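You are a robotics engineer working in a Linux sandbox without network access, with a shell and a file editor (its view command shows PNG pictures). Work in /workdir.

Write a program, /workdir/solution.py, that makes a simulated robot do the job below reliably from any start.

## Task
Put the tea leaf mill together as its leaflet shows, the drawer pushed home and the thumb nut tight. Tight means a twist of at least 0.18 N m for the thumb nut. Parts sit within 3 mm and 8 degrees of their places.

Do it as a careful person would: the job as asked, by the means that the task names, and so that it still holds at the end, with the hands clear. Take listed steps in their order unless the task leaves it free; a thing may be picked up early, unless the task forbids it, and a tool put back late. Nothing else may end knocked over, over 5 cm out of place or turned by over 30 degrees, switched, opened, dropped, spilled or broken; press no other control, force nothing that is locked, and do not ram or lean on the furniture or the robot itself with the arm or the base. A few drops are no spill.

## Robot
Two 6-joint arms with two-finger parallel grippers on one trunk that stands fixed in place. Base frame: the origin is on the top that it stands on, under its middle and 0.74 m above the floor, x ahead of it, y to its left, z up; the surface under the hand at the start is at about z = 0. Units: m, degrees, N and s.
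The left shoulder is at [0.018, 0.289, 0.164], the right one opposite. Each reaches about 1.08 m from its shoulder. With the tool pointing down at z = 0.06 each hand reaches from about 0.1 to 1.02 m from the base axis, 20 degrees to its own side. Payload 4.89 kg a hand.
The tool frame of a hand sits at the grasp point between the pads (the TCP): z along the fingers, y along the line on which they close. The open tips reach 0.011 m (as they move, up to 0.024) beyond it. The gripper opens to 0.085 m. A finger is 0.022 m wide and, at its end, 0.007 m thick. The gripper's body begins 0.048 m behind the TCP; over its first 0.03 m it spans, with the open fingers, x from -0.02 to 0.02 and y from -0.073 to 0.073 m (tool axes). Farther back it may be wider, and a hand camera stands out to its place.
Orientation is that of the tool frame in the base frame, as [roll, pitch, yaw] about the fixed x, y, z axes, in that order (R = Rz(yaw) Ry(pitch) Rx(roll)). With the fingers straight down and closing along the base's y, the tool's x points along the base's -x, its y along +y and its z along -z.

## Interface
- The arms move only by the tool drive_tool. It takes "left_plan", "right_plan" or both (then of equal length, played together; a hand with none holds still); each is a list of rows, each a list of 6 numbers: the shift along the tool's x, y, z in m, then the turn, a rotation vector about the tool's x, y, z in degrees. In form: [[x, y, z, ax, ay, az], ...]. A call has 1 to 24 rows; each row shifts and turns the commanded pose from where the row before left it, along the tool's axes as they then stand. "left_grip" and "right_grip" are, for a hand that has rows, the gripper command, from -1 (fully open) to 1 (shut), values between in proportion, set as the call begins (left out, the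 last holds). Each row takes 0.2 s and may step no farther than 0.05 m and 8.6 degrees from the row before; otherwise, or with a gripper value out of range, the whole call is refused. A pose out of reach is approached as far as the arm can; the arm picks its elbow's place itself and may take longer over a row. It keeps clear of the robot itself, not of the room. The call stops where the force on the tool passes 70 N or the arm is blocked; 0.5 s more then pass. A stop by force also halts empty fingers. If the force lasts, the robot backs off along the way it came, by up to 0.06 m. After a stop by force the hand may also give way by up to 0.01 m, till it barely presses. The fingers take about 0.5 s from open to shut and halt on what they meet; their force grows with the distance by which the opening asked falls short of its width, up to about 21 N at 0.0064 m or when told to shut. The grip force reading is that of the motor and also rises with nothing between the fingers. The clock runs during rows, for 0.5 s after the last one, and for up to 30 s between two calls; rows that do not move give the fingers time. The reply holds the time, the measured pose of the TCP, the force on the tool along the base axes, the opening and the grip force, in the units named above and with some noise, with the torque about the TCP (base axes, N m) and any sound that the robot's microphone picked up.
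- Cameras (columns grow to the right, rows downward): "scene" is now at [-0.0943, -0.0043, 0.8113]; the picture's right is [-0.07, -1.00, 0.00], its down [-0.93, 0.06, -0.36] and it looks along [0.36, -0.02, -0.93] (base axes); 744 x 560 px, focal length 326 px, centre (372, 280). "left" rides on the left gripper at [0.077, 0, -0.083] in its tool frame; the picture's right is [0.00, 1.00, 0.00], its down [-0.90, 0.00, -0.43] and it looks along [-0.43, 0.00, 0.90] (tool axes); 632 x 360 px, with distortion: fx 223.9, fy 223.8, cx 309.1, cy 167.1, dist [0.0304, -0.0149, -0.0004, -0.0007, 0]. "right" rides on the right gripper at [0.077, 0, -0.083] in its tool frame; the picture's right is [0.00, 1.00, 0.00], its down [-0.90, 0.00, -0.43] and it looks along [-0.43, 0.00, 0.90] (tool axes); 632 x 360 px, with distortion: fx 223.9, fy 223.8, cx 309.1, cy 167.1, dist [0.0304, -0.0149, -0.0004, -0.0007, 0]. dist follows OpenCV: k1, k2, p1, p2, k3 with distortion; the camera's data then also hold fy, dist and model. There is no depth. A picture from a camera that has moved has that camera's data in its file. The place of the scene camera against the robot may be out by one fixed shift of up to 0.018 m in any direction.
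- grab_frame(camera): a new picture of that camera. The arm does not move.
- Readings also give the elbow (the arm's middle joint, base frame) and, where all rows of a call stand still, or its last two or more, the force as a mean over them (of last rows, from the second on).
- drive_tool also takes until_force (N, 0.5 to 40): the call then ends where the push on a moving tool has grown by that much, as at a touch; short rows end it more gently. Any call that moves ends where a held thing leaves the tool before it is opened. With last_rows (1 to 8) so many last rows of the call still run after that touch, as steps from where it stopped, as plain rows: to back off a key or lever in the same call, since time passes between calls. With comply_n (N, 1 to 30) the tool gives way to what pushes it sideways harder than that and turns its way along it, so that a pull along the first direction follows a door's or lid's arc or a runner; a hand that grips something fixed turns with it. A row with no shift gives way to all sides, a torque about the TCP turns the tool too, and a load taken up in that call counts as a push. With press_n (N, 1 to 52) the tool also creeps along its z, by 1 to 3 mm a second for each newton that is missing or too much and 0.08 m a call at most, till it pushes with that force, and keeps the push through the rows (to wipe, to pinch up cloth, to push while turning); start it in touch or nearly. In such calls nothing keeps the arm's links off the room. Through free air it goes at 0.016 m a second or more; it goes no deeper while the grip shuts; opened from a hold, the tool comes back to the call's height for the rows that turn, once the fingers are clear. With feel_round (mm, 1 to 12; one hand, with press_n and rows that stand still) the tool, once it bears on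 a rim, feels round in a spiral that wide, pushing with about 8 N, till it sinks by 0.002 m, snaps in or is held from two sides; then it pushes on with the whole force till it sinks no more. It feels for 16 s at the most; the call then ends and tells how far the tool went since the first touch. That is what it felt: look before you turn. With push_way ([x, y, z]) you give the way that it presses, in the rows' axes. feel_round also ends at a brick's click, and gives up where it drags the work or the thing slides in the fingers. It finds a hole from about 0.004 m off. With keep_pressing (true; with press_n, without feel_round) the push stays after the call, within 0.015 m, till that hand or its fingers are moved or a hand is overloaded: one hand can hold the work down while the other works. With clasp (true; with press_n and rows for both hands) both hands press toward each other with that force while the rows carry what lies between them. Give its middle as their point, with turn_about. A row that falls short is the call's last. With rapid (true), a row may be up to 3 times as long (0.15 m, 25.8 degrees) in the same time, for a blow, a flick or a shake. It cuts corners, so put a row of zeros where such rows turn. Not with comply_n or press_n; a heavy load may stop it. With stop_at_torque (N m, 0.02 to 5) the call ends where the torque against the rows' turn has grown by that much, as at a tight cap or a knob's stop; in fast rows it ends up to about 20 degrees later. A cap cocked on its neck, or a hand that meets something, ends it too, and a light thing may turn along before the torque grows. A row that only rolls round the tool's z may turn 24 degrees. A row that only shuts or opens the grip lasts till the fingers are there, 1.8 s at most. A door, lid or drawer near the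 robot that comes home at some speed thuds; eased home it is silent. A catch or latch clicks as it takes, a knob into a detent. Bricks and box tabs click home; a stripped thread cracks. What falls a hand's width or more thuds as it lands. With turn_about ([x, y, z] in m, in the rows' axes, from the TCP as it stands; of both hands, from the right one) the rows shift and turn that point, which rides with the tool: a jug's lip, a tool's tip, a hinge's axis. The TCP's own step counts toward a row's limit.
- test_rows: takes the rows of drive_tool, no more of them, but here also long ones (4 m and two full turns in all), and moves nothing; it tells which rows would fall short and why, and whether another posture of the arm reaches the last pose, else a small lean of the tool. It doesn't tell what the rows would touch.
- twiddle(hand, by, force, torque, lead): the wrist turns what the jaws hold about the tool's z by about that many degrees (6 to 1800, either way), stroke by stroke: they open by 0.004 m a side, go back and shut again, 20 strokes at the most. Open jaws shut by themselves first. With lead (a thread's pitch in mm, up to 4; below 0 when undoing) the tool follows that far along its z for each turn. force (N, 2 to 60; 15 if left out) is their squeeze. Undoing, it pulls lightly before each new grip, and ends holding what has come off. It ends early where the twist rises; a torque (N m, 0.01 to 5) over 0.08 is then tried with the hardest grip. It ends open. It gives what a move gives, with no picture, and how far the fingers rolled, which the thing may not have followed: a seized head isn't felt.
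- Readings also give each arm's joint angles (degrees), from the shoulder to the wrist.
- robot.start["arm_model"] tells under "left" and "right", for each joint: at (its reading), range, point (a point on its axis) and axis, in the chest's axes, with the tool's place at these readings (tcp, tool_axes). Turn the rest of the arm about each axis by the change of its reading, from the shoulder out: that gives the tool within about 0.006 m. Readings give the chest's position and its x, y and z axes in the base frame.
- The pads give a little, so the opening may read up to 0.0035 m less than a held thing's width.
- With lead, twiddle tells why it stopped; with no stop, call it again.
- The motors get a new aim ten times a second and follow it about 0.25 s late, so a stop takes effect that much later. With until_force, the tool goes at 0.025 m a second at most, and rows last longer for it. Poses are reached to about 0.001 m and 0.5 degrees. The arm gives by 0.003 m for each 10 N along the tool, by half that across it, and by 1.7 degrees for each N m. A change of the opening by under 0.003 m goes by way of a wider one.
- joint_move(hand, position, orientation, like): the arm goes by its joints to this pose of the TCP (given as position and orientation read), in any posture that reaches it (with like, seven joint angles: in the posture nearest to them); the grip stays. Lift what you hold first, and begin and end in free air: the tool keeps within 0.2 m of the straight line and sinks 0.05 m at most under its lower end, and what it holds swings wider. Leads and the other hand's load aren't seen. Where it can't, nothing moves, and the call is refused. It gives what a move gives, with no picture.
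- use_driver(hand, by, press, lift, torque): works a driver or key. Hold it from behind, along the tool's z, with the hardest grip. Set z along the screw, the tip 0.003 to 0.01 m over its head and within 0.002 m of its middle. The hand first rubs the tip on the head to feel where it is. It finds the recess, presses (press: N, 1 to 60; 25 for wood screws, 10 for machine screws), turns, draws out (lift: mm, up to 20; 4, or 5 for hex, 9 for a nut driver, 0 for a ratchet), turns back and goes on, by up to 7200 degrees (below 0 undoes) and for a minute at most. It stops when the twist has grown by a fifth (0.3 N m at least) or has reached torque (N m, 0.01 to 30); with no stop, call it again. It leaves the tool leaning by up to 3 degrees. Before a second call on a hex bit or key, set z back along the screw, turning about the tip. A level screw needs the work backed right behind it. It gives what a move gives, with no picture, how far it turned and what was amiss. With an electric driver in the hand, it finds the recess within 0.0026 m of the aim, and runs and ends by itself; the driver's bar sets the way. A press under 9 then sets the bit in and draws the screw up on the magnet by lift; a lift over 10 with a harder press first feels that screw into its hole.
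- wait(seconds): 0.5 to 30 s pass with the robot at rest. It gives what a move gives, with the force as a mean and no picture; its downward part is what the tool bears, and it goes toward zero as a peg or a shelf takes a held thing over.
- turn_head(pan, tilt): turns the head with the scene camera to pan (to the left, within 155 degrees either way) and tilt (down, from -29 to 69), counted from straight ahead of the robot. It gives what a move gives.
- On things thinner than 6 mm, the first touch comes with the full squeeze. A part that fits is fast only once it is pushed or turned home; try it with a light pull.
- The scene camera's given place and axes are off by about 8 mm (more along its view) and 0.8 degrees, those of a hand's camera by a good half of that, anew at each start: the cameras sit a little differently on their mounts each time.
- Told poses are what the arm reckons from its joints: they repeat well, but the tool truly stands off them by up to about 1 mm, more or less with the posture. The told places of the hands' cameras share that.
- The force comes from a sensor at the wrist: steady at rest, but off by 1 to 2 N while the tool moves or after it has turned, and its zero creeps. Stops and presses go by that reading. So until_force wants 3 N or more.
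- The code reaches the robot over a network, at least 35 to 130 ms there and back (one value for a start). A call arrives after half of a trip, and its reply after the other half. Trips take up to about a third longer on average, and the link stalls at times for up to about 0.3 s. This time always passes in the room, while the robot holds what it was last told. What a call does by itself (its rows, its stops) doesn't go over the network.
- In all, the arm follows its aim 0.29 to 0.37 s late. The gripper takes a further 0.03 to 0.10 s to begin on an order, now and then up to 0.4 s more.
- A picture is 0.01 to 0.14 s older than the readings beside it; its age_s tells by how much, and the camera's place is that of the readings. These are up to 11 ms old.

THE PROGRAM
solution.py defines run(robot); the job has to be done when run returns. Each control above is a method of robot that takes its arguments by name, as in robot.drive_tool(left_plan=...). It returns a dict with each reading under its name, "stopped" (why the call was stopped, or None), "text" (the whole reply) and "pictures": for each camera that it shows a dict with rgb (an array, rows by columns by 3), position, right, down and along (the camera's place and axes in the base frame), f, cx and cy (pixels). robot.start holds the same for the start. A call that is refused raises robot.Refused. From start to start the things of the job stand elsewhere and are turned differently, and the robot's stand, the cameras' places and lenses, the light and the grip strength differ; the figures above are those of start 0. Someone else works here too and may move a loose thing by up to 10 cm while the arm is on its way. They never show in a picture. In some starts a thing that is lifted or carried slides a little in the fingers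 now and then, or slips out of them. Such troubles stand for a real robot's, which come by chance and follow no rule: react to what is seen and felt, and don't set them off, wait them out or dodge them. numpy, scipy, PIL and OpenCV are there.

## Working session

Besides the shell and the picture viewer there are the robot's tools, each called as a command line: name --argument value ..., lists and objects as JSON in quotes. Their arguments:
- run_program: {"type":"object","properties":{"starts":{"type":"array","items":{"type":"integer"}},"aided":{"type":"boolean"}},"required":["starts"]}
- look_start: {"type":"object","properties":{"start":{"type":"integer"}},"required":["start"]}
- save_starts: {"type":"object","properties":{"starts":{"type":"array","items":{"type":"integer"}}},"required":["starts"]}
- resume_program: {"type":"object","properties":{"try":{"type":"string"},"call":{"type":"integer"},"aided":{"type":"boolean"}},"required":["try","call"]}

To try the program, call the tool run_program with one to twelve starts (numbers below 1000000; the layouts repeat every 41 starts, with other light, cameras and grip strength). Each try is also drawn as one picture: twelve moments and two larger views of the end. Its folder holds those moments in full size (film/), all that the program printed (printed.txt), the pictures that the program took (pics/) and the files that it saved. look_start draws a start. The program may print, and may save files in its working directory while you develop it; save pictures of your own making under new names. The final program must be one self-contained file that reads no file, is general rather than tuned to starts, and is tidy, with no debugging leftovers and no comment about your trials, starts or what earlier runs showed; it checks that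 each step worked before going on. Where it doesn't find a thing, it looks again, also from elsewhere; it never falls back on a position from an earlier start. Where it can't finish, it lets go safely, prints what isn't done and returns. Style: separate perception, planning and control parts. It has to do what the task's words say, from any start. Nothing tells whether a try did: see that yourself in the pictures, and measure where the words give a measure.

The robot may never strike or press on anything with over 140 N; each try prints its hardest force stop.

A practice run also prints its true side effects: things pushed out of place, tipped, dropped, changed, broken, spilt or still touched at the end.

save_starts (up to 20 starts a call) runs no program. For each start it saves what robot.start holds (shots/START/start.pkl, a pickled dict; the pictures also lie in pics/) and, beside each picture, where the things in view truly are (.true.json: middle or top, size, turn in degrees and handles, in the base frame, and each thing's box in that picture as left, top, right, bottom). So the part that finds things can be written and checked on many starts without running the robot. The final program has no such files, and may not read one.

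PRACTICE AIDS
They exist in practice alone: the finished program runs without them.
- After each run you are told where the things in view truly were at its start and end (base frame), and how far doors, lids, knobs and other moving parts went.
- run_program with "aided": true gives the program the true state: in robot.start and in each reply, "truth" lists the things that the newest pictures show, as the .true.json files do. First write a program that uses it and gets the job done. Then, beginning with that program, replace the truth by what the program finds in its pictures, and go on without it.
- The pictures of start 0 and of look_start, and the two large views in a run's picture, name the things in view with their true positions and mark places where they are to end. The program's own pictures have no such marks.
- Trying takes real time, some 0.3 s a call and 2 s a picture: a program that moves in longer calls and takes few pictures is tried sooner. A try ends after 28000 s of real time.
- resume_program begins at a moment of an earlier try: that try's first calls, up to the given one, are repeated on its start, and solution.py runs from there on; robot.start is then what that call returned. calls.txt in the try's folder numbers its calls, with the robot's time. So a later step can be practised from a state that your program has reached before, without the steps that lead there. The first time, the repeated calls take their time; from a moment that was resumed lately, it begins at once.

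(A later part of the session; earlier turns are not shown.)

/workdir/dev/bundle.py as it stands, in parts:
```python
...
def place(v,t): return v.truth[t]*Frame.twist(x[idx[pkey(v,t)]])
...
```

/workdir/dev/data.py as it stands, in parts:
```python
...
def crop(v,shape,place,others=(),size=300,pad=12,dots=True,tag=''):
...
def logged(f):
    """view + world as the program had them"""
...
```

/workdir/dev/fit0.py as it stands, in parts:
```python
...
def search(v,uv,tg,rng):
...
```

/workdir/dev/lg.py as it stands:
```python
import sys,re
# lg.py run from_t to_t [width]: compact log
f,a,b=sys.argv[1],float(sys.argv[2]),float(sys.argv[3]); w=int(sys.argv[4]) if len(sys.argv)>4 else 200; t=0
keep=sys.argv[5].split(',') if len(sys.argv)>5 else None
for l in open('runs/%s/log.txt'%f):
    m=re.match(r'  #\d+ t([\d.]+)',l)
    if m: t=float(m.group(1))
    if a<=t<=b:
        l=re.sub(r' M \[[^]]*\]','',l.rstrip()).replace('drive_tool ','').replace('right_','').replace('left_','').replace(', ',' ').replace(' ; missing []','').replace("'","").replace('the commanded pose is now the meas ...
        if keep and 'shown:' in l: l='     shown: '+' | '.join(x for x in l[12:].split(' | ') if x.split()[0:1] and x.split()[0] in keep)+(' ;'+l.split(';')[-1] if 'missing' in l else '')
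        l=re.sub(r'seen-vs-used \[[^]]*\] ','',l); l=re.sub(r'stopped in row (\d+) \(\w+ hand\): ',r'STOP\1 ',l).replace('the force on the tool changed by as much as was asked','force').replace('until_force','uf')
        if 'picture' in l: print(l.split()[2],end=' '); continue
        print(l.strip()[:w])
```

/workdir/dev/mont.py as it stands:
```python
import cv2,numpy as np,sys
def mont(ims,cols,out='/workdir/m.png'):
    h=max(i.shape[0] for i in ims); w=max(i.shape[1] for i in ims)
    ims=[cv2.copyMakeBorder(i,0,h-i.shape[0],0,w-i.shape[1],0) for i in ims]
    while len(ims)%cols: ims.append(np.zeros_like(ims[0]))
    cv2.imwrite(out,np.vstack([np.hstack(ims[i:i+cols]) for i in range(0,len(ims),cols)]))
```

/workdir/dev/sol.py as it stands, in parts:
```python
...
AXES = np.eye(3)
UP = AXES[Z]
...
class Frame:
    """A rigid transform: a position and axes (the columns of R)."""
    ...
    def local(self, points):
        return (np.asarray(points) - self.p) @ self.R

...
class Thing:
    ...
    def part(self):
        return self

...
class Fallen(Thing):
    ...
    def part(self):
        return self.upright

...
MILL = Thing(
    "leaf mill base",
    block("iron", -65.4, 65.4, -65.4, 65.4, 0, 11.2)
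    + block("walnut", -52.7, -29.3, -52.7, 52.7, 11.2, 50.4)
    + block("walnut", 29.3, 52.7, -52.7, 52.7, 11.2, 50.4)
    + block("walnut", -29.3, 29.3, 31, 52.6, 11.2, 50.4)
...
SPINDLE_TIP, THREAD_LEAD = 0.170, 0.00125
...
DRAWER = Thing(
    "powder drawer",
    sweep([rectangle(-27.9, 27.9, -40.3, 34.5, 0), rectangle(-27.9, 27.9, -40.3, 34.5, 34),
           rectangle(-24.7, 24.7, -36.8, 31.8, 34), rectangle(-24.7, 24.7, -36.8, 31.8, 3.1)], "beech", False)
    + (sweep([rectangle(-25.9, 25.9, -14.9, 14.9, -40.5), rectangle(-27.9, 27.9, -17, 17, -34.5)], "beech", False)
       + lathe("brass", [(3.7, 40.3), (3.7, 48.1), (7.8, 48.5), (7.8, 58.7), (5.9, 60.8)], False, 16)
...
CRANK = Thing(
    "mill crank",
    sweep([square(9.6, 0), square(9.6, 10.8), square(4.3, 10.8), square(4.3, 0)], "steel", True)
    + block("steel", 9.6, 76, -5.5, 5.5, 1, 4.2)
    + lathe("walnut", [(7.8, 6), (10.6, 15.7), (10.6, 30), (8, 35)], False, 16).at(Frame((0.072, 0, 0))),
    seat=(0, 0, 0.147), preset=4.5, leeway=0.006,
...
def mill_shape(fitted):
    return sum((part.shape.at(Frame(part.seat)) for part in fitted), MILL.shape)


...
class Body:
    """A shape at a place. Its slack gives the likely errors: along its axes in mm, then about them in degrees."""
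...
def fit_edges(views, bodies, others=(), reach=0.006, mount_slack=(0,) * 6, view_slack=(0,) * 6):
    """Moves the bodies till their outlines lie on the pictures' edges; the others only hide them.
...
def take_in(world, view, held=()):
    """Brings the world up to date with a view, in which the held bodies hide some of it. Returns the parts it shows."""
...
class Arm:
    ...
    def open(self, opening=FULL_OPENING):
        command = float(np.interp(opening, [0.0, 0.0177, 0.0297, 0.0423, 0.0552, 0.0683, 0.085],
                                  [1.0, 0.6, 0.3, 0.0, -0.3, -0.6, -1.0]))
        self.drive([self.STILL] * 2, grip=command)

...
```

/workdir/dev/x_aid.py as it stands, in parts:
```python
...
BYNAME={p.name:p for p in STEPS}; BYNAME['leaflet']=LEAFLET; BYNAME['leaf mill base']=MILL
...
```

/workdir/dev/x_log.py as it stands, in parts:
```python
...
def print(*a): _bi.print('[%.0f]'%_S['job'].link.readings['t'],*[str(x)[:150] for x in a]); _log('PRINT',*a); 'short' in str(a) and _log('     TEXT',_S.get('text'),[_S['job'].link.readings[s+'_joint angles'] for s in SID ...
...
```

```bash
cd /workdir && python3 dev/lg.py 037_start25 650 1000 170 base,drawer | cut -c1-190 | grep -v "grip:" | grep -v "^#.* rows  \[" | head -120; grep "seat: powder" runs/037_start25/log.txt
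```

```text
v070 shown: base c0.61 s0.76 v1.0 e[0.0 0.2] y0.4
seat: powder drawer out -0.8 true [18.4 -106.4 -14.0 -0.0 -0.0 -161.0] tilt 2
>> push_home
#336 t665.5 r 24 rows {uf: 5.0} [326.8 -205.8 106.9 105.4 -0.0] F [-0.4 0.3 1.3] o 0.0445
#337 t668.6 r 12 rows {uf: 5.0} [326.5 -205.6 53.4 105.4 -0.0] F [-0.2 0.1 -0.4] o 0.0445
#339 t671.8 r 12 rows {uf: 3} [323.8 -196.6 53.3 105.4 0.1] F [0.9 0.2 0.8] o 0.004 STOP4 force; the commanded pose now lies on the rows line as far along as the tool got
PRINT Setback: the powder drawer was not home
>> check powder drawer
>> seating powder drawer
v071 shown: base c0.51 s0.70 v1.0 e[0.9 -0.0] y0.1
seat: powder drawer out inf true [24.0 -124.1 -14.0 0.0 0.0 175.0] tilt 0
v072 shown: base c0.60 s0.71 v0.9 e[0.8 -0.5] y-0.5
seat: powder drawer out inf true [24.0 -124.1 -14.0 0.0 0.0 175.0] tilt 0
v073 shown: base c0.67 s0.70 v1.0 e[1.3 0.1] y-0.5
seat: powder drawer out inf true [24.0 -124.1 -14.0 0.0 0.0 175.0] tilt 0
PRINT Setback: the powder drawer was not home
>> seating powder drawer
v074 shown: base c0.54 s0.74 v1.0 e[1.1 0.5] y0.0
seat: powder drawer out inf true [24.0 -124.1 -14.0 0.0 0.0 175.0] tilt 0
v075 shown: base c0.59 s0.71 v1.0 e[0.6 -0.2] y-0.5
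seat: powder drawer out inf true [24.0 -124.1 -14.0 0.0 0.0 175.0] tilt 0
v076 shown: base c0.64 s0.71 v1.0 e[1.3 0.4] y-0.5
seat: powder drawer out 4.4 true [24.0 -124.1 -14.0 0.0 0.0 175.0] tilt 0
>> seek powder drawer
v077 shown: base c0.56 s0.71 v1.0 e[1.7 0.8] y-0.3 | drawer c0.67 s0.75 v1.0 e[1.0 1.3] y-0.2
>> inspect powder drawer
v078 shown: base c0.57 s0.81 v1.0 e[0.9 0.1] y-0.2 | drawer c0.81 s0.86 v1.0 e[1.4 0.9] y0.2
#369 t729.6 r 22 rows {uf: 5.0} [340.1 -205.0 123.3 37.4 13.7] F [-0.9 -0.3 -0.1] o 0.0851
v079 shown: base c0.52 s0.68 v0.8 e[-0.1 -0.0] y-0.4 | drawer c0.86 s0.89 v1.0 e[0.7 1.1] y0.0
v080 shown: base c0.60 s0.75 v0.9 e[2.2 -0.9] y-0.3 | drawer c0.97 s0.84 v1.0 e[1.3 0.3] y0.1
#376 t743.0 r 23 rows {uf: 5.0} [367.7 -228.0 117.2 117.3 26.0] F [0.3 -0.8 1.8] o 0.0851
v081 shown: base c0.57 s0.83 v0.7 e[0.3 2.8] y-1.1 | drawer c0.99 s0.80 v0.9 e[0.7 0.3] y-0.1
v082 shown: base c0.57 s0.72 v0.4 e[1.5 0.8] y-2.8 | drawer c0.74 s0.81 v1.0 e[0.5 1.1] y-0.1
#383 t757.2 r 23 rows {uf: 5.0} [316.8 -183.5 117.3 -22.7 25.7] F [-0.3 0.8 0.1] o 0.0851
v083 shown: drawer c0.90 s0.86 v1.0 e[1.0 0.9] y0.1
ATTITUDE (drawer [350.7 -196.5 0.0 -0.0 -0.0 -169.0]) true [0.348 -0.187 0.017] tilt 0 yaw -169.0
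>> take right [347.0 -177.0 28.0 101.0 0.0] score 0.014 drawer
v084 shown: base c0.52 s0.76 v1.0 e[0.9 0.5] y-0.4 | drawer c0.95 s0.77 v1.0 e[0.9 0.8] y0.0
#391 t784.1 r 24 rows {uf: 5.0} [346.9 -176.3 107.6 101.3 -0.1] F [0.1 0.1 1.8] o 0.08
#392 t786.4 r 8 rows {uf: 5.0} [347.2 -177.0 77.5 100.8 -0.1] F [-0.7 -0.4 -0.9] o 0.08
v085 shown: drawer c0.98 s0.84 v1.0 e[-0.4 0.8] y0.1
#394 t790.0 r 11 rows {uf: 5.0} [346.4 -177.4 27.5 100.8 -0.3] F [0.1 0.7 0.7] o 0.08
v086 load: FIRST s0.87 slip [0.0 0.0 0.0] true-used [-0.2 -0.5 -0.1] tilt 0/0
shown:
>> park right drawer
v087 load:  s0.78 slip [0.0 0.0 0.0] true-used [0.5 -0.3 0.2] tilt 0/0
shown: base c0.75 s0.79 v0.2 e[1.2 0.5] y-0.0
#402 t805.0 r 24 rows {uf: 4} [326.8 -239.9 107.2 145.9 -0.1] F [0.8 -0.7 -0.2] o 0.0563
#403 t809.3 r 17 rows {uf: 4} [327.9 -239.6 28.6 145.9 0.2] F [-0.7 -0.3 0.0] o 0.0563 STOP17 force; the commanded pose now lies on the rows line as far along as the tool
v088 shown: base c0.51 s0.82 v0.5 e[1.3 1.0] y-0.2 | drawer c0.93 s0.76 v1.0 e[-0.1 0.3] y-0.1
>> take right [320.0 -234.0 31.0 146.0 -32.0] score 0.015 drawer
v089 shown: base c0.56 s0.81 v0.2 e[0.6 -0.3] y-1.4 | drawer c0.62 s0.82 v1.0 e[-0.5 0.6] y-0.2
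#412 t823.3 r 24 rows {uf: 5.0} [288.1 -212.2 105.2 145.6 -31.7] F [-1.0 0.1 0.0] o 0.0803
#413 t825.6 r 8 rows {uf: 5.0} [298.0 -218.2 72.8 146.1 -32.1] F [0.5 -0.3 0.4] o 0.0803
v090 shown: drawer c0.53 s0.84 v1.0 e[-1.4 -0.1] y0.1
#415 t829.3 r 11 rows {uf: 5.0} [318.0 -234.9 30.7 146.1 -32.1] F [-1.1 0.5 0.1] o 0.0803
v091 load: FIRST s0.63 slip [0.0 0.0 0.0] true-used [1.1 -0.8 0.1] tilt 0/0
shown:
>> slide_in right [314.0 -165.0 44.0 -75.0 -32.0] score 0.013 drawer
v092 load:  s0.62 slip [0.0 -0.9 2.5] true-used [-0.9 1.7 1.0] tilt 0/2
shown: base c0.42 s0.77 v0.5 e[1.8 0.2] y-3.0
#425 t850.2 r 24 rows {uf: 5.0} [322.1 -204.3 112.1 -77.1 -29.6] F [0.2 0.5 0.5] o 0.0563
#426 t853.7 r 14 rows {uf: 5.0} [321.9 -205.1 49.1 -77.1 -29.6] F [0.3 0.2 -0.7] o 0.0563
v093 load:  s0.62 slip [0.0 -0.9 2.5] true-used [-0.7 1.7 1.2] tilt 2/0
shown: base c0.62 s0.91 v0.4 e[1.7 -0.4] y-0.2
#428 t856.7 r 3 rows {uf: 5.0} [328.2 -204.0 49.0 -73.9 -29.5] F [0.4 -0.9 -0.2] o 0.0563
v094 load:  s0.61 slip [0.0 -0.9 2.5] true-used [-1.0 1.9 0.3] tilt 2/0
shown: base c0.63 s0.90 v0.4 e[1.3 -0.3] y-0.1
#430 t860.4 r 6 rows {uf: 10 comply_n: 1.5} [321.9 -181.2 49.0 -74.2 -29.2] F [-2.1 0.2 -0.4] o 0.0563
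v095 load:  s0.64 slip [-0.4 1.2 0.9] true-used [-0.7 1.8 -1.2] tilt 3/2
shown: base c0.79 s0.82 v0.3 e[1.9 -0.1] y-0.2
#432 t864.7 r 8 rows {uf: 10 comply_n: 1.5} [313.8 -152.9 48.3 -73.6 -29.1] F [1.5 -3.6 -5.6] o 0.0563
v096 load:  s0.80 slip [-0.7 3.6 -2.5] true-used [-1.4 1.3 -3.1] tilt 3/5
shown: base c0.71 s0.63 v0.3 e[1.4 -0.6] y-0.5
#434 t869.9 r 12 rows {uf: 10} [327.4 -203.4 48.7 -73.8 -29.4] F [0.4 -0.4 0.6] o 0.0563
PRINT Setback: the drawer does not go in
#435 t875.5 r 24 rows {uf: 12} [327.1 -203.9 166.3 -73.8 -29.4] F [-0.5 0.2 -0.4] o 0.0563
#436 t878.8 r 13 rows {uf: 12} [327.3 -202.7 225.1 -73.7 -29.5] F [-0.9 0.6 -0.1] o 0.0563
>> slide_in right [315.0 -160.0 43.0 -75.0 -34.0] score 0.015 drawer
v097 load:  s0.79 slip [-1.0 5.3 -2.7] true-used [-0.7 0.8 -4.2] tilt 3/1
shown: base c0.37 s0.80 v0.5 e[0.9 0.2] y-3.2
#440 t887.5 r 24 rows {uf: 5.0} [320.4 -203.0 118.5 -76.9 -34.9] F [1.1 -0.1 0.1] o 0.0563
#441 t891.9 r 17 rows {uf: 5.0} [320.2 -202.3 39.3 -77.3 -34.9] F [-1.2 0.4 0.7] o 0.0563 STOP17 force; the commanded pose now lies on the rows line as far along as the t
PRINT Setback: the part met something on its way to the mill
#442 t897.4 r 24 rows {uf: 12} [319.8 -201.7 156.4 -77.4 -34.8] F [-0.1 -0.1 -1.9] o 0.0563
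#443 t901.2 r 15 rows {uf: 12} [320.1 -202.2 224.6 -77.4 -34.8] F [1.3 -0.9 -0.2] o 0.0563
>> park right drawer
v098 load:  s0.80 slip [-1.0 5.3 -2.7] true-used [-0.3 -0.3 -4.5] tilt 3/0
shown:
#449 t915.3 r 24 rows {uf: 4} [317.6 -233.1 108.0 146.1 -34.6] F [0.1 0.3 1.1] o 0.0563
#450 t919.5 r 18 rows {uf: 4} [317.6 -233.0 31.8 146.1 -34.7] F [-0.2 -0.4 0.6] o 0.0563 STOP18 force; the commanded pose now lies on the rows line as far along as the to
v099 shown: drawer c0.76 s0.76 v1.0 e[-0.8 0.4] y0.2
>> take right [318.0 -233.0 31.0 146.0 -32.0] score 0.015 drawer
v100 shown: drawer c0.61 s0.82 v1.0 e[-0.2 0.2] y0.2
#459 t932.5 r 24 rows {uf: 5.0} [287.0 -211.6 108.2 146.2 -31.8] F [-1.1 0.7 0.5] o 0.0803
#460 t935.1 r 9 rows {uf: 5.0} [296.6 -218.7 73.1 146.2 -32.2] F [0.5 -0.1 -0.9] o 0.0803
v101 shown: drawer c0.54 s0.88 v1.0 e[-1.3 -0.6] y0.3
#462 t938.4 r 11 rows {uf: 5.0} [317.9 -233.9 29.8 146.2 -31.7] F [-1.5 0.4 -0.2] o 0.0803
v102 load: FIRST s0.83 slip [0.0 0.0 0.0] true-used [1.0 -0.4 0.1] tilt 0/0
shown:
>> slide_in right [310.0 -160.0 44.0 -77.0 -32.0] score 0.013 drawer
v103 load:  s0.90 slip [0.2 0.8 -1.6] true-used [-0.5 1.3 0.4] tilt 0/2
shown: base c0.38 s0.76 v0.5 e[1.3 0.2] y-3.3
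#472 t958.8 r 24 rows {uf: 5.0} [318.8 -201.1 112.1 -77.6 -33.7] F [0.5 0.4 0.3] o 0.0563
#473 t962.5 r 15 rows {uf: 5.0} [319.8 -200.9 44.7 -77.1 -33.6] F [-0.5 -0.1 0.5] o 0.0563
v104 load:  s0.88 slip [0.2 0.8 -1.6] true-used [-0.4 1.8 0.7] tilt 2/0
shown: base c0.59 s0.89 v0.4 e[1.3 -0.4] y-0.3
#475 t966.0 r 3 rows {uf: 5.0} [326.2 -200.4 44.2 -74.4 -33.6] F [-0.2 -0.4 -0.5] o 0.0563
v105 load:  s0.87 slip [0.2 0.8 -1.6] true-used [-0.9 1.5 0.2] tilt 2/0
shown: base c0.61 s0.88 v0.4 e[1.3 -0.6] y-0.4
#477 t969.7 r 6 rows {uf: 10 comply_n: 1.5} [320.2 -177.6 43.6 -74.3 -33.5] F [-1.7 -1.6 -1.8] o 0.0563
v106 load:  s0.87 slip [0.3 0.8 -1.3] true-used [-0.9 1.9 -0.3] tilt 2/0
shown: base c0.78 s0.82 v0.3 e[1.2 -0.2] y-0.3
#479 t973.9 r 8 rows {uf: 10 comply_n: 1.5} [311.8 -147.0 44.1 -74.2 -33.0] F [0.7 -0.4 0.0] o 0.0563
v107 load:  s0.80 slip [0.3 0.8 -1.3] true-used [-1.5 1.4 -0.7] tilt 2/1
shown: base c0.73 s0.60 v0.3 e[1.7 -1.0] y-0.5
>> push_home
#482 t980.7 r 15 rows {uf: 5.0} [330.1 -210.6 43.5 -74.2 -32.1] F [-0.4 1.1 0.1] o 0.0723
#484 t985.9 r 12 rows {uf: 3} [315.8 -159.7 43.8 -74.6 -32.2] F [0.5 -1.8 0.6] o 0.0 STOP12 force; the commanded pose now lies on the rows line as far along as the tool g
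>> check powder drawer
     seat: powder drawer out -2.0 true [2.5, -98.1, -14.0, 0.0, 0.0, 180.0] tilt 3
     seat: powder drawer out 4.3 true [18.4, -106.4, -14.0, -0.0, -0.0, -161.0] tilt 2
     seat: powder drawer out 4.4 true [18.4, -106.4, -14.0, -0.0, -0.0, -161.0] tilt 2
     seat: powder drawer out -0.8 true [18.4, -106.4, -14.0, -0.0, -0.0, -161.0] tilt 2
     seat: powder drawer out inf true [24.0, -124.1, -14.0, 0.0, 0.0, 175.0] tilt 0
     seat: powder drawer out inf true [24.0, -124.1, -14.0, 0.0, 0.0, 175.0] tilt 0
     seat: powder drawer out inf true [24.0, -124.1, -14.0, 0.0, 0.0, 175.0] tilt 0
     seat: powder drawer out inf true [24.0, -124.1, -14.0, 0.0, 0.0, 175.0] tilt 0
     seat: powder drawer out inf true [24.0, -124.1, -14.0, 0.0, 0.0, 175.0] tilt 0
     seat: powder drawer out 4.4 true [24.0, -124.1, -14.0, 0.0, 0.0, 175.0] tilt 0
     seat: powder drawer out 0.4 true [0.3, -0.4, -0.0, 0.0, 0.0, 0.0] tilt 0
```

```bash
cd /workdir && python3 dev/lg.py 037_start25 0 185 170 base,drawer | cut -c1-190 | grep -v "^#.* rows  \[" | head -90; python3 - <<'EOF'
import re
for l in open('/workdir/runs/037_start25/log.txt'):
    if 'seat: powder' in l: print(last); break
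    if 'picture' in l: last=l
EOF
```

```text
>> survey
v001 #9 t7.3 r 5 rows  [380.1 -249.6 489.5 -0.2 20.1] F [-1.2 -1.0 0.8] o 0.0851
v002 #12 t9.8 l 7 rows  [335.1 249.5 489.8 -0.0 -19.8] F [0.3 0.1 -0.9] o 0.0851
v003 #15 t12.2 r 7 rows  [335.8 -250.2 490.7 -0.1 -20.0] F [1.2 -0.7 -0.7] o 0.0851
v004 LEAFLET [472.3 -95.5 0.0 0.0 0.0 -0.2] [2.9 -2.8 0.0 0.0 0.0 1.8] wall 0.6008133787623141 [[-0.058 -0.598] [0.734 0.606]]
shown: base c0.59 s0.89 v1.0 e[-0.1 3.4] y-89.9 | drawer c0.94 s0.66 v1.0 e[0.3 2.5] y-178.9
shown: base c0.63 s0.89 v1.0 e[-6.1 -5.1] y-89.9 | drawer c0.90 s0.69 v1.0 e[-5.6 -2.5] y-179.5
shown:
shown:
>> calibrate right
v005 shown: base c0.61 s0.96 v1.0 e[1.4 3.3] y-90.0
v006 shown: base c0.64 s0.79 v1.0 e[-3.2 -1.2] y-89.8 | drawer c0.97 s0.79 v1.0 e[-1.3 -0.1] y-0.7
v007 shown: base c0.72 s0.84 v1.0 e[2.5 3.1] y-90.0 | drawer c0.98 s0.88 v0.5 e[2.7 3.9] y-0.7
v008 shown: base c0.63 s0.76 v1.0 e[6.6 3.8] y-89.8
MOUNT [-1.5 2.3 -1.4 -0.1 -0.3 -0.2]
shown: base c0.61 s0.96 v1.0 e[1.3 -0.3] y-89.8
shown: base c0.67 s0.77 v1.0 e[1.9 0.1] y-89.7 | drawer c0.93 s0.74 v1.0 e[-0.2 -1.3] y179.9
shown: base c0.71 s0.87 v1.0 e[2.6 -0.9] y-89.8 | drawer c0.95 s0.69 v0.5 e[-2.3 -5.4] y180.0
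shown: base c0.70 s0.76 v1.0 e[1.8 -0.2] y-89.9
>> find_front
front 1 [ 0:0.8/0.11 1:0.8/0.50  3:1.7/0.08]
front 1 [ 0:0.8/0.11 1:0.8/0.50  3:1.7/0.08]
front 1 [ 0:0.8/0.11 1:0.8/0.50  3:1.7/0.08]
>> turn_mill right [316.0 -124.0 225.0 -62.0 0.0] score 0.015
#31 t48.8 r 2 rows {grip: 0.27} [280.8 -123.9 225.0 -86.7 0.0] F [1.8 -3.2 0.8] o 0.0307
v009 shown: base c0.63 s0.90 v1.0 e[1.2 0.7] y0.2
#33 t52.4 r 12 rows {uf: 5.0} [279.8 -123.3 172.1 -87.2 0.0] F [-0.6 -0.2 1.3] o 0.0307
#34 t54.2 r 3 rows {grip: 1.0} [280.0 -123.3 172.3 -87.1 0.0] F [0.5 -0.6 1.4] o 0.0067
#39 t64.2 r 2 rows {grip: 0.27} [317.0 -125.0 171.9 -61.6 -0.2] F [0.9 0.2 0.3] o 0.0307
v010 shown: base c0.67 s0.89 v1.0 e[1.0 0.5] y0.3
>> find_front
front None []
v011 shown: base c0.57 s0.78 v1.0 e[1.3 0.0] y0.5 | drawer c0.93 s0.77 v0.8 e[-4.9 0.1] y-179.9
front 0 [0:2.0/1.37]
front 0 [0:2.0/1.37]
front 0 [0:2.0/1.37]
>> take right [137.0 229.0 30.0 50.0 -42.0] score -0.003 drawer
#52 t83.9 r 2 rows {grip: -0.88} [168.2 265.4 139.9 50.4 -42.0] F [0.3 4.5 -4.2] o 0.08
v012 shown: base c0.69 s0.63 v0.6 e[2.0 0.3] y0.1 | drawer c0.63 s0.63 v1.0 e[-4.9 -1.9] y-179.6
#54 t89.0 r 18 rows {uf: 5.0} [159.6 255.2 67.3 50.4 -42.0] F [-0.7 0.4 0.4] o 0.08
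v013 shown: drawer c0.53 s0.56 v1.0 e[-5.4 -2.3] y-179.4
#56 t93.1 r 12 rows {uf: 5.0} [136.8 229.8 29.7 50.4 -42.0] F [0.6 -0.2 0.0] o 0.08
#57 t94.7 r 3 rows {grip: 1.0} [136.9 230.0 30.2 50.4 -42.0] F [0.3 -0.1 0.8] o 0.0563
v014 load: FIRST s0.65 slip [0.0 0.0 0.0] true-used [-11.1 -12.1 0.0] tilt 0/0
shown:
>> slide_in right [364.0 -209.0 39.0 -61.0 -42.0] score 0.014 drawer
v015 load:  s0.55 slip [0.0 0.0 0.0] true-used [-8.3 14.2 0.9] tilt 0/0
shown:
#68 t112.6 r 24 rows {uf: 5.0} [384.4 -247.2 110.7 -61.7 -41.7] F [1.2 -0.7 0.0] o 0.0563
#69 t116.2 r 14 rows {uf: 5.0} [384.9 -248.0 46.7 -61.2 -42.2] F [0.8 -2.6 0.7] o 0.0563
v016 load:  s0.40 slip [0.0 0.0 0.0] true-used [-6.8 11.6 17.4] tilt 27/0
shown: base c0.59 s0.62 v0.6 e[1.4 -0.4] y0.5
#71 t119.6 r 7 rows {uf: 10 comply_n: 1.5} [373.2 -227.2 44.5 -61.6 -42.1] F [1.7 -4.7 -1.4] o 0.0563
v017 load:  s0.32 slip [0.0 0.0 0.0] true-used [-6.2 10.8 18.7] tilt 29/0
shown:
#73 t123.0 r 8 rows {uf: 10 comply_n: 1.5} [357.1 -196.8 44.2 -61.6 -42.2] F [2.4 -5.5 0.3] o 0.0563
v018 load:  s0.37 slip [0.0 0.0 0.0] true-used [-6.1 10.4 18.9] tilt 30/0
shown:
#75 t125.5 r 2 rows {grip: -0.69} [357.2 -196.9 44.1 -61.8 -42.1] F [0.9 0.2 0.4] o 0.0723
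>> push_home
#76 t129.3 r 15 rows {uf: 5.0} [388.0 -254.6 40.2 -61.2 -41.8] F [-0.9 1.0 -0.1] o 0.0723
#77 t131.0 r 3 rows {grip: 1.0} [388.1 -254.6 40.2 -61.2 -41.7] F [-1.4 1.1 0.1] o 0.0
#78 t133.3 r 12 rows {uf: 3} [374.3 -229.3 39.9 -61.7 -42.1] F [-0.1 -0.8 -0.5] o 0.0 STOP8 force; the commanded pose now lies on the rows line as far along as the tool g
#83 t139.3 r 2 rows {grip: -1.0} [382.4 -242.9 224.6 -61.8 -42.2] F [1.1 -0.8 -0.6] o 0.0851
>> check powder drawer
>> seating powder drawer
v019 shown: base c0.47 s0.75 v0.9 e[1.1 0.1] y0.4
seat: powder drawer out -2.0 true [2.5 -98.1 -14.0 0.0 0.0 180.0] tilt 3
>> take right [463.0 278.0 28.0 150.0 -32.0] score 0.015 cone
#93 t154.4 r 2 rows {grip: -0.32} [430.0 295.9 224.9 150.2 -31.9] F [-5.2 3.5 -1.5] o 0.0563
v020 shown: base c0.82 s0.73 v0.6 e[1.0 -0.6] y0.5
#95 t160.7 r 24 rows {uf: 5.0} [428.7 291.7 106.8 150.2 -32.1] F [-0.1 -0.7 -0.5] o 0.0563
#96 t163.2 r 9 rows {uf: 5.0} [436.3 286.2 69.5 149.7 -31.9] F [-0.6 0.6 0.0] o 0.0563
v021 shown:
#98 t167.2 r 12 rows {uf: 5.0} [460.8 272.0 26.8 150.1 -32.1] F [0.8 0.4 -0.2] o 0.0563
#99 t168.9 r 3 rows {grip: 1.0} [460.9 272.1 27.1 150.2 -32.1] F [0.4 0.8 -0.2] o 0.0317
v022 load: FIRST s0.87 slip [0.0 0.0 0.0] true-used [-1.1 -0.1 -0.0] tilt 0/0
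shown:
>> put_on right [286.0 -72.0 102.0 150.0 -32.0] score 0.015 cone
v023 load:  s0.93 slip [0.0 0.0 0.0] true-used [0.5 0.5 1.3] tilt 0/0
shown: base c0.54 s0.91 v0.5 e[0.6 -0.5] y-0.0
#106 t180.7 r 7 rows {uf: 5.0} [285.8 -72.4 204.7 150.5 -32.1] F [-0.7 -0.6 -0.3] o 0.0317
v024 load:  s0.93 slip [-0.1 0.8 -0.6] true-used [-0.1 0.4 -0.4] tilt 0/0
shown: base c0.55 s0.88 v0.5 e[0.6 -0.5] y0.2
  #88 picture v019 right
```

```bash
cd /workdir && cat dev/t_seat.py; cat > dev/t_seat2.py <<'EOF'
"""seat_check offline on all logged seating views, with the inner figures"""
from data import *
import sys,re,pickle
def detail(view, world, part):
    def fit(body, *others):
        return fit_edges([view], [body], others, 0.004)[0][0]
    rest = mill_shape(tuple(other for other in world.fitted if other is not part))
    bare = fit(Body(rest, world.places[MILL], (2, 2, 0, 0, 0, 1)))
    seat = bare.place * Frame(part.seat)
    if part is DRAWER: out, farthest, slack = -AXES[Y], 0.065, (0.3, 5, 0.3, 0, 0, 0)
    else: out, farthest, slack = UP, SPINDLE_TIP - part.seat[2], (0.3, 0.3, 4, 1, 1, 0 if part.round else 5)
    body = max((fit(Body(part.shape, seat * Frame(out * distance), slack), bare) for distance in np.arange(0, farthest + 0.003, 0.006)), key=lambda body: body.support)
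    gain = body.merit + fit(Body(rest, bare.place), body).merit - fit(Body(rest, bare.place)).merit
    return body,bare,gain,seat.local(body.place.p) @ out
if __name__=='__main__':
  for run in sys.argv[1:]:
    for l in open(run+'/log.txt'):
        m=re.search(r'picture (v\d+)',l)
        if m: last=m.group(1)
        m=re.match(r'     seat: (.*) out (\S+) (?:true (\[.*\]) tilt (\S+))?',l)
        if m:
            v,W=logged(f'{run}/{last}.pkl'); take_in(W,v); part=BYNAME[m.group(1)]; t=eval(m.group(3) or '[99,99,99]')
            if MILL not in W.places: continue
            b,bare,gain,out=detail(v,W,part)
            print(part.name.split()[-1],'OK ' if np.linalg.norm(t[:3])<4 or part is CRANK and np.linalg.norm(t[:2])<4 and t[2]<3 else 'BAD',run[5:],last,'out %.1f'%(out*1000),'s %.2f n %d g %.2f bare %.2f'%(b.support,b.points,gain/max(b.points,1),bare.support),t[:3],flush=True)
EOF
export OMP_NUM_THREADS=1; (python3 dev/t_seat2.py runs/031_* runs/032_*  > /tmp/s1.txt & python3 dev/t_seat2.py runs/037_* > /tmp/s2.txt; wait); cat /tmp/s1.txt /tmp/s2.txt | sort -k1,2 -k8,8n | awk '{c[$1$2]++; if ($2=="BAD" || c[$1$2]<=7) print} END {for (k in c) print k,c[k]}'
python3 - <<'EOF'
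import sys; sys.path.insert(0,'dev')
from t_seat2 import *
ims=[]
for f in ('037_start25/v019','037_start25/v070','037_start25/v076','037_start24/v0%d'%20):
    v,W=logged('runs/%s.pkl'%f); take_in(W,v); b,bare,g,o=detail(v,W,DRAWER); ims.append(crop(v,b.shape,b.place,[bare],400,40,tag=f))
cv2.imwrite('m.png',np.hstack(ims))
EOF
```

```text
from data import *
import sys,collections
R=collections.defaultdict(list)
for run in sys.argv[1:]:
  for f in sorted(glob.glob(run+'/v*.pkl')):
    if load(f)['step']!='check': continue
    v,W=logged(f); take_in(W,v); fit=W.fitted
    if MILL not in W.places: print('no mill',f); continue
    part=fit[-1]; r=seat_check(v,W,part); R[part.name].append('%.2f/%s'%(seat_check.gain,round(r*1000,1)))
    if len(fit)<7:
        part=STEPS[len(fit)]; W.fitted+=(part,); r=seat_check(v,W,part); R['no '+part.name].append('%.2f/%s'%(seat_check.gain,round(r*1000,1)))
for k,x in R.items(): print(k,*x)
cone OK  032_start20 v026 out 1.4 s 0.81 n 57 g 0.82 bare 0.72 [0.0, 0.0, 0.0]
cone OK  037_start23 v031 out 0.3 s 0.84 n 56 g 0.80 bare 0.82 [1.3, -0.6, 0.0]
cone OK  037_start34 v037 out 0.1 s 0.84 n 57 g 0.89 bare 0.85 [0.0, 0.0, 0.0]
cone OK  032_start15 v041 out -0.5 s 0.87 n 54 g 0.83 bare 0.87 [0.2, -1.0, 0.0]
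cone OK  032_start16 v030 out -0.0 s 0.87 n 60 g 0.82 bare 0.82 [0.0, 0.0, 0.0]
cone OK  037_start24 v030 out 1.5 s 0.88 n 59 g 0.78 bare 0.81 [0.0, 0.0, 0.0]
cone OK  037_start28 v027 out 0.9 s 0.88 n 56 g 0.91 bare 0.88 [0.9, 0.4, 0.0]
crank OK  037_start25 v060 out 2.9 s 0.68 n 169 g 0.41 bare 0.77 [2.1, 1.0, -9.0]
crank OK  032_start13 v057 out 2.1 s 0.75 n 170 g 0.51 bare 0.80 [1.6, 0.3, -9.0]
crank OK  032_start20 v051 out 2.9 s 0.75 n 165 g 0.70 bare 0.77 [1.8, -0.1, -8.0]
crank OK  037_start24 v057 out 3.7 s 0.75 n 171 g 0.63 bare 0.79 [1.6, 0.6, -8.0]
crank OK  037_start27 v054 out 2.5 s 0.75 n 169 g 0.58 bare 0.80 [0.6, 0.4, -9.0]
crank OK  037_start22 v087 out 2.9 s 0.79 n 169 g 0.53 bare 0.87 [0.7, 0.8, -9.0]
crank OK  032_start17 v057 out 2.9 s 0.80 n 168 g 0.55 bare 0.84 [1.8, 0.5, -9.0]
drawer BAD 037_start25 v071 out 21.4 s 0.54 n 124 g -0.15 bare 0.74 [24.0, -124.1, -14.0]
drawer BAD 037_start25 v072 out 4.3 s 0.55 n 74 g 0.01 bare 0.72 [24.0, -124.1, -14.0]
drawer BAD 037_start25 v073 out 4.2 s 0.60 n 75 g 0.07 bare 0.72 [24.0, -124.1, -14.0]
drawer BAD 037_start25 v070 out -0.8 s 0.62 n 40 g 0.42 bare 0.74 [18.4, -106.4, -14.0]
drawer BAD 037_start25 v074 out 3.3 s 0.62 n 78 g 0.14 bare 0.74 [24.0, -124.1, -14.0]
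drawer BAD 037_start25 v075 out 4.3 s 0.64 n 75 g 0.04 bare 0.72 [24.0, -124.1, -14.0]
drawer BAD 037_start25 v019 out -2.0 s 0.70 n 53 g 0.32 bare 0.77 [2.5, -98.1, -14.0]
drawer BAD 037_start25 v069 out 4.4 s 0.70 n 61 g 0.31 bare 0.73 [18.4, -106.4, -14.0]
drawer BAD 037_start25 v068 out 4.3 s 0.71 n 73 g 0.37 bare 0.75 [18.4, -106.4, -14.0]
drawer BAD 037_start25 v076 out 4.4 s 0.72 n 76 g 0.34 bare 0.72 [24.0, -124.1, -14.0]
drawer OK  032_start2 v062 out 1.5 s 0.69 n 52 g 0.40 bare 0.83 [0.1, -0.4, 0.0]
drawer OK  037_start24 v024 out 0.3 s 0.72 n 58 g 0.43 bare 0.82 [-1.4, -0.0, 0.0]
drawer OK  037_start24 v065 out 1.1 s 0.73 n 52 g 0.42 bare 0.79 [-0.6, 0.3, 0.0]
drawer OK  032_start13 v087 out 0.4 s 0.75 n 51 g 0.49 bare 0.77 [0.8, 0.4, 0.0]
drawer OK  032_start16 v067 out 0.8 s 0.76 n 55 g 0.42 bare 0.77 [-0.3, -0.5, 0.0]
drawer OK  037_start38 v032 out 0.6 s 0.78 n 58 g 0.50 bare 0.89 [1.4, -0.7, 0.0]
drawer OK  032_start2 v020 out 0.5 s 0.79 n 56 g 0.52 bare 0.84 [-0.8, -0.7, 0.0]
hopper BAD 031_start5 v032 out 90.4 s 0.26 n 50 g -0.96 bare 0.88 [-93.5, -21.2, -92.0]
hopper BAD 031_start5 v053 out 89.9 s 0.27 n 51 g -0.75 bare 0.88 [-93.5, -21.2, -92.0]
hopper BAD 031_start5 v033 out 12.2 s 0.28 n 185 g -0.84 bare 0.80 [-93.5, -21.2, -92.0]
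hopper BAD 031_start5 v043 out 86.3 s 0.29 n 51 g -0.80 bare 0.88 [-93.5, -21.2, -92.0]
hopper BAD 031_start5 v045 out 11.7 s 0.30 n 151 g -0.77 bare 0.90 [-93.5, -21.2, -92.0]
hopper BAD 031_start5 v054 out 14.2 s 0.30 n 177 g -0.80 bare 0.80 [-93.5, -21.2, -92.0]
hopper BAD 031_start5 v055 out 3.4 s 0.30 n 145 g -0.91 bare 0.88 [-93.5, -21.2, -92.0]
hopper BAD 031_start5 v034 out 11.9 s 0.31 n 154 g -0.79 bare 0.88 [-93.5, -21.2, -92.0]
hopper BAD 031_start5 v044 out 13.2 s 0.32 n 180 g -0.76 bare 0.78 [-93.5, -21.2, -92.0]
hopper OK  032_start20 v038 out -0.4 s 0.58 n 164 g 0.56 bare 0.62 [0.3, -1.0, 0.0]
hopper OK  037_start25 v048 out 2.1 s 0.62 n 172 g 0.58 bare 0.67 [0.0, 0.0, -0.0]
hopper OK  032_start13 v045 out -0.2 s 0.66 n 172 g 0.48 bare 0.73 [-1.1, -0.9, 0.0]
hopper OK  037_start24 v044 out -0.8 s 0.68 n 165 g 0.52 bare 0.75 [0.4, -1.4, 0.0]
hopper OK  032_start18 v053 out 2.1 s 0.69 n 177 g 0.64 bare 0.74 [0.0, 0.0, 0.0]
hopper OK  032_start21 v049 out -0.6 s 0.73 n 162 g 0.64 bare 0.79 [1.4, -0.1, 0.0]
hopper OK  037_start23 v044 out -0.1 s 0.78 n 169 g 0.79 bare 0.72 [-0.9, -0.4, 0.0]
lid OK  032_start20 v044 out -0.0 s 0.75 n 137 g 1.14 bare 0.65 [0.3, -1.0, 0.0]
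lid OK  037_start24 v050 out -0.4 s 0.76 n 141 g 1.30 bare 0.67 [0.0, 0.0, 0.0]
lid OK  037_start25 v054 out 0.8 s 0.76 n 141 g 1.09 bare 0.69 [0.3, 1.0, -0.0]
lid OK  032_start18 v059 out -0.2 s 0.81 n 142 g 1.04 bare 0.71 [-1.0, -0.3, 0.0]
lid OK  032_start13 v051 out -0.0 s 0.83 n 140 g 1.22 bare 0.68 [-0.1, -1.0, 0.0]
lid OK  032_start2 v045 out 0.4 s 0.83 n 138 g 1.12 bare 0.67 [0.0, 0.0, 0.0]
lid OK  032_start21 v055 out -0.1 s 0.83 n 138 g 1.12 bare 0.72 [0.6, -0.8, 0.0]
nut BAD 032_start13 v071 out 10.1 s 0.30 n 66 g -0.80 bare 0.75 [33.6, -121.6, -158.0]
nut BAD 032_start13 v072 out 4.2 s 0.38 n 65 g -0.58 bare 0.79 [33.6, -121.6, -158.0]
nut BAD 032_start13 v073 out -0.4 s 0.53 n 64 g -0.19 bare 0.78 [33.6, -121.6, -158.0]
nut OK  032_start2 v061 out 1.1 s 0.83 n 63 g 0.65 bare 0.72 [0.0, 0.0, 1.0]
nut OK  037_start22 v119 out -0.5 s 0.83 n 64 g 0.81 bare 0.74 [0.0, 0.0, 1.0]
nut OK  037_start24 v064 out 1.9 s 0.83 n 65 g 1.03 bare 0.73 [0.0, 0.0, 1.0]
nut OK  032_start21 v072 out 1.8 s 0.84 n 63 g 0.84 bare 0.82 [0.0, 0.0, 1.0]
nut OK  037_start22 v111 out -1.2 s 0.84 n 64 g 0.75 bare 0.76 [0.0, 0.0, 1.0]
nut OK  037_start22 v115 out -1.1 s 0.84 n 63 g 0.59 bare 0.76 [0.0, 0.0, 1.0]
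nut OK  037_start23 v079 out 1.4 s 0.86 n 64 g 1.00 bare 0.79 [0.0, 0.0, 1.0]
ring OK  032_start12 v031 out 5.0 s 0.68 n 128 g 0.38 bare 0.86 [-0.6, -2.2, -1.0]
ring OK  032_start15 v047 out 0.3 s 0.70 n 104 g 0.19 bare 0.86 [0.3, -2.0, -1.0]
ring OK  032_start15 v048 out 4.6 s 0.73 n 124 g 0.40 bare 0.84 [0.3, -2.0, -1.0]
ring OK  032_start12 v032 out 2.6 s 0.74 n 128 g 0.45 bare 0.81 [-0.6, -2.2, -1.0]
ring OK  032_start20 v032 out 0.4 s 0.77 n 106 g 0.56 bare 0.73 [1.0, 0.3, 0.0]
ring OK  032_start15 v049 out 3.0 s 0.81 n 121 g 0.50 bare 0.90 [0.3, -2.0, -1.0]
ring OK  032_start13 v039 out -0.5 s 0.83 n 110 g 0.69 bare 0.85 [-0.1, -1.0, 0.0]
nutBAD 3
hopperOK 22
crankOK 21
drawerBAD 10
coneOK 22
nutOK 25
hopperBAD 9
drawerOK 42
lidOK 22
ringOK 27
```

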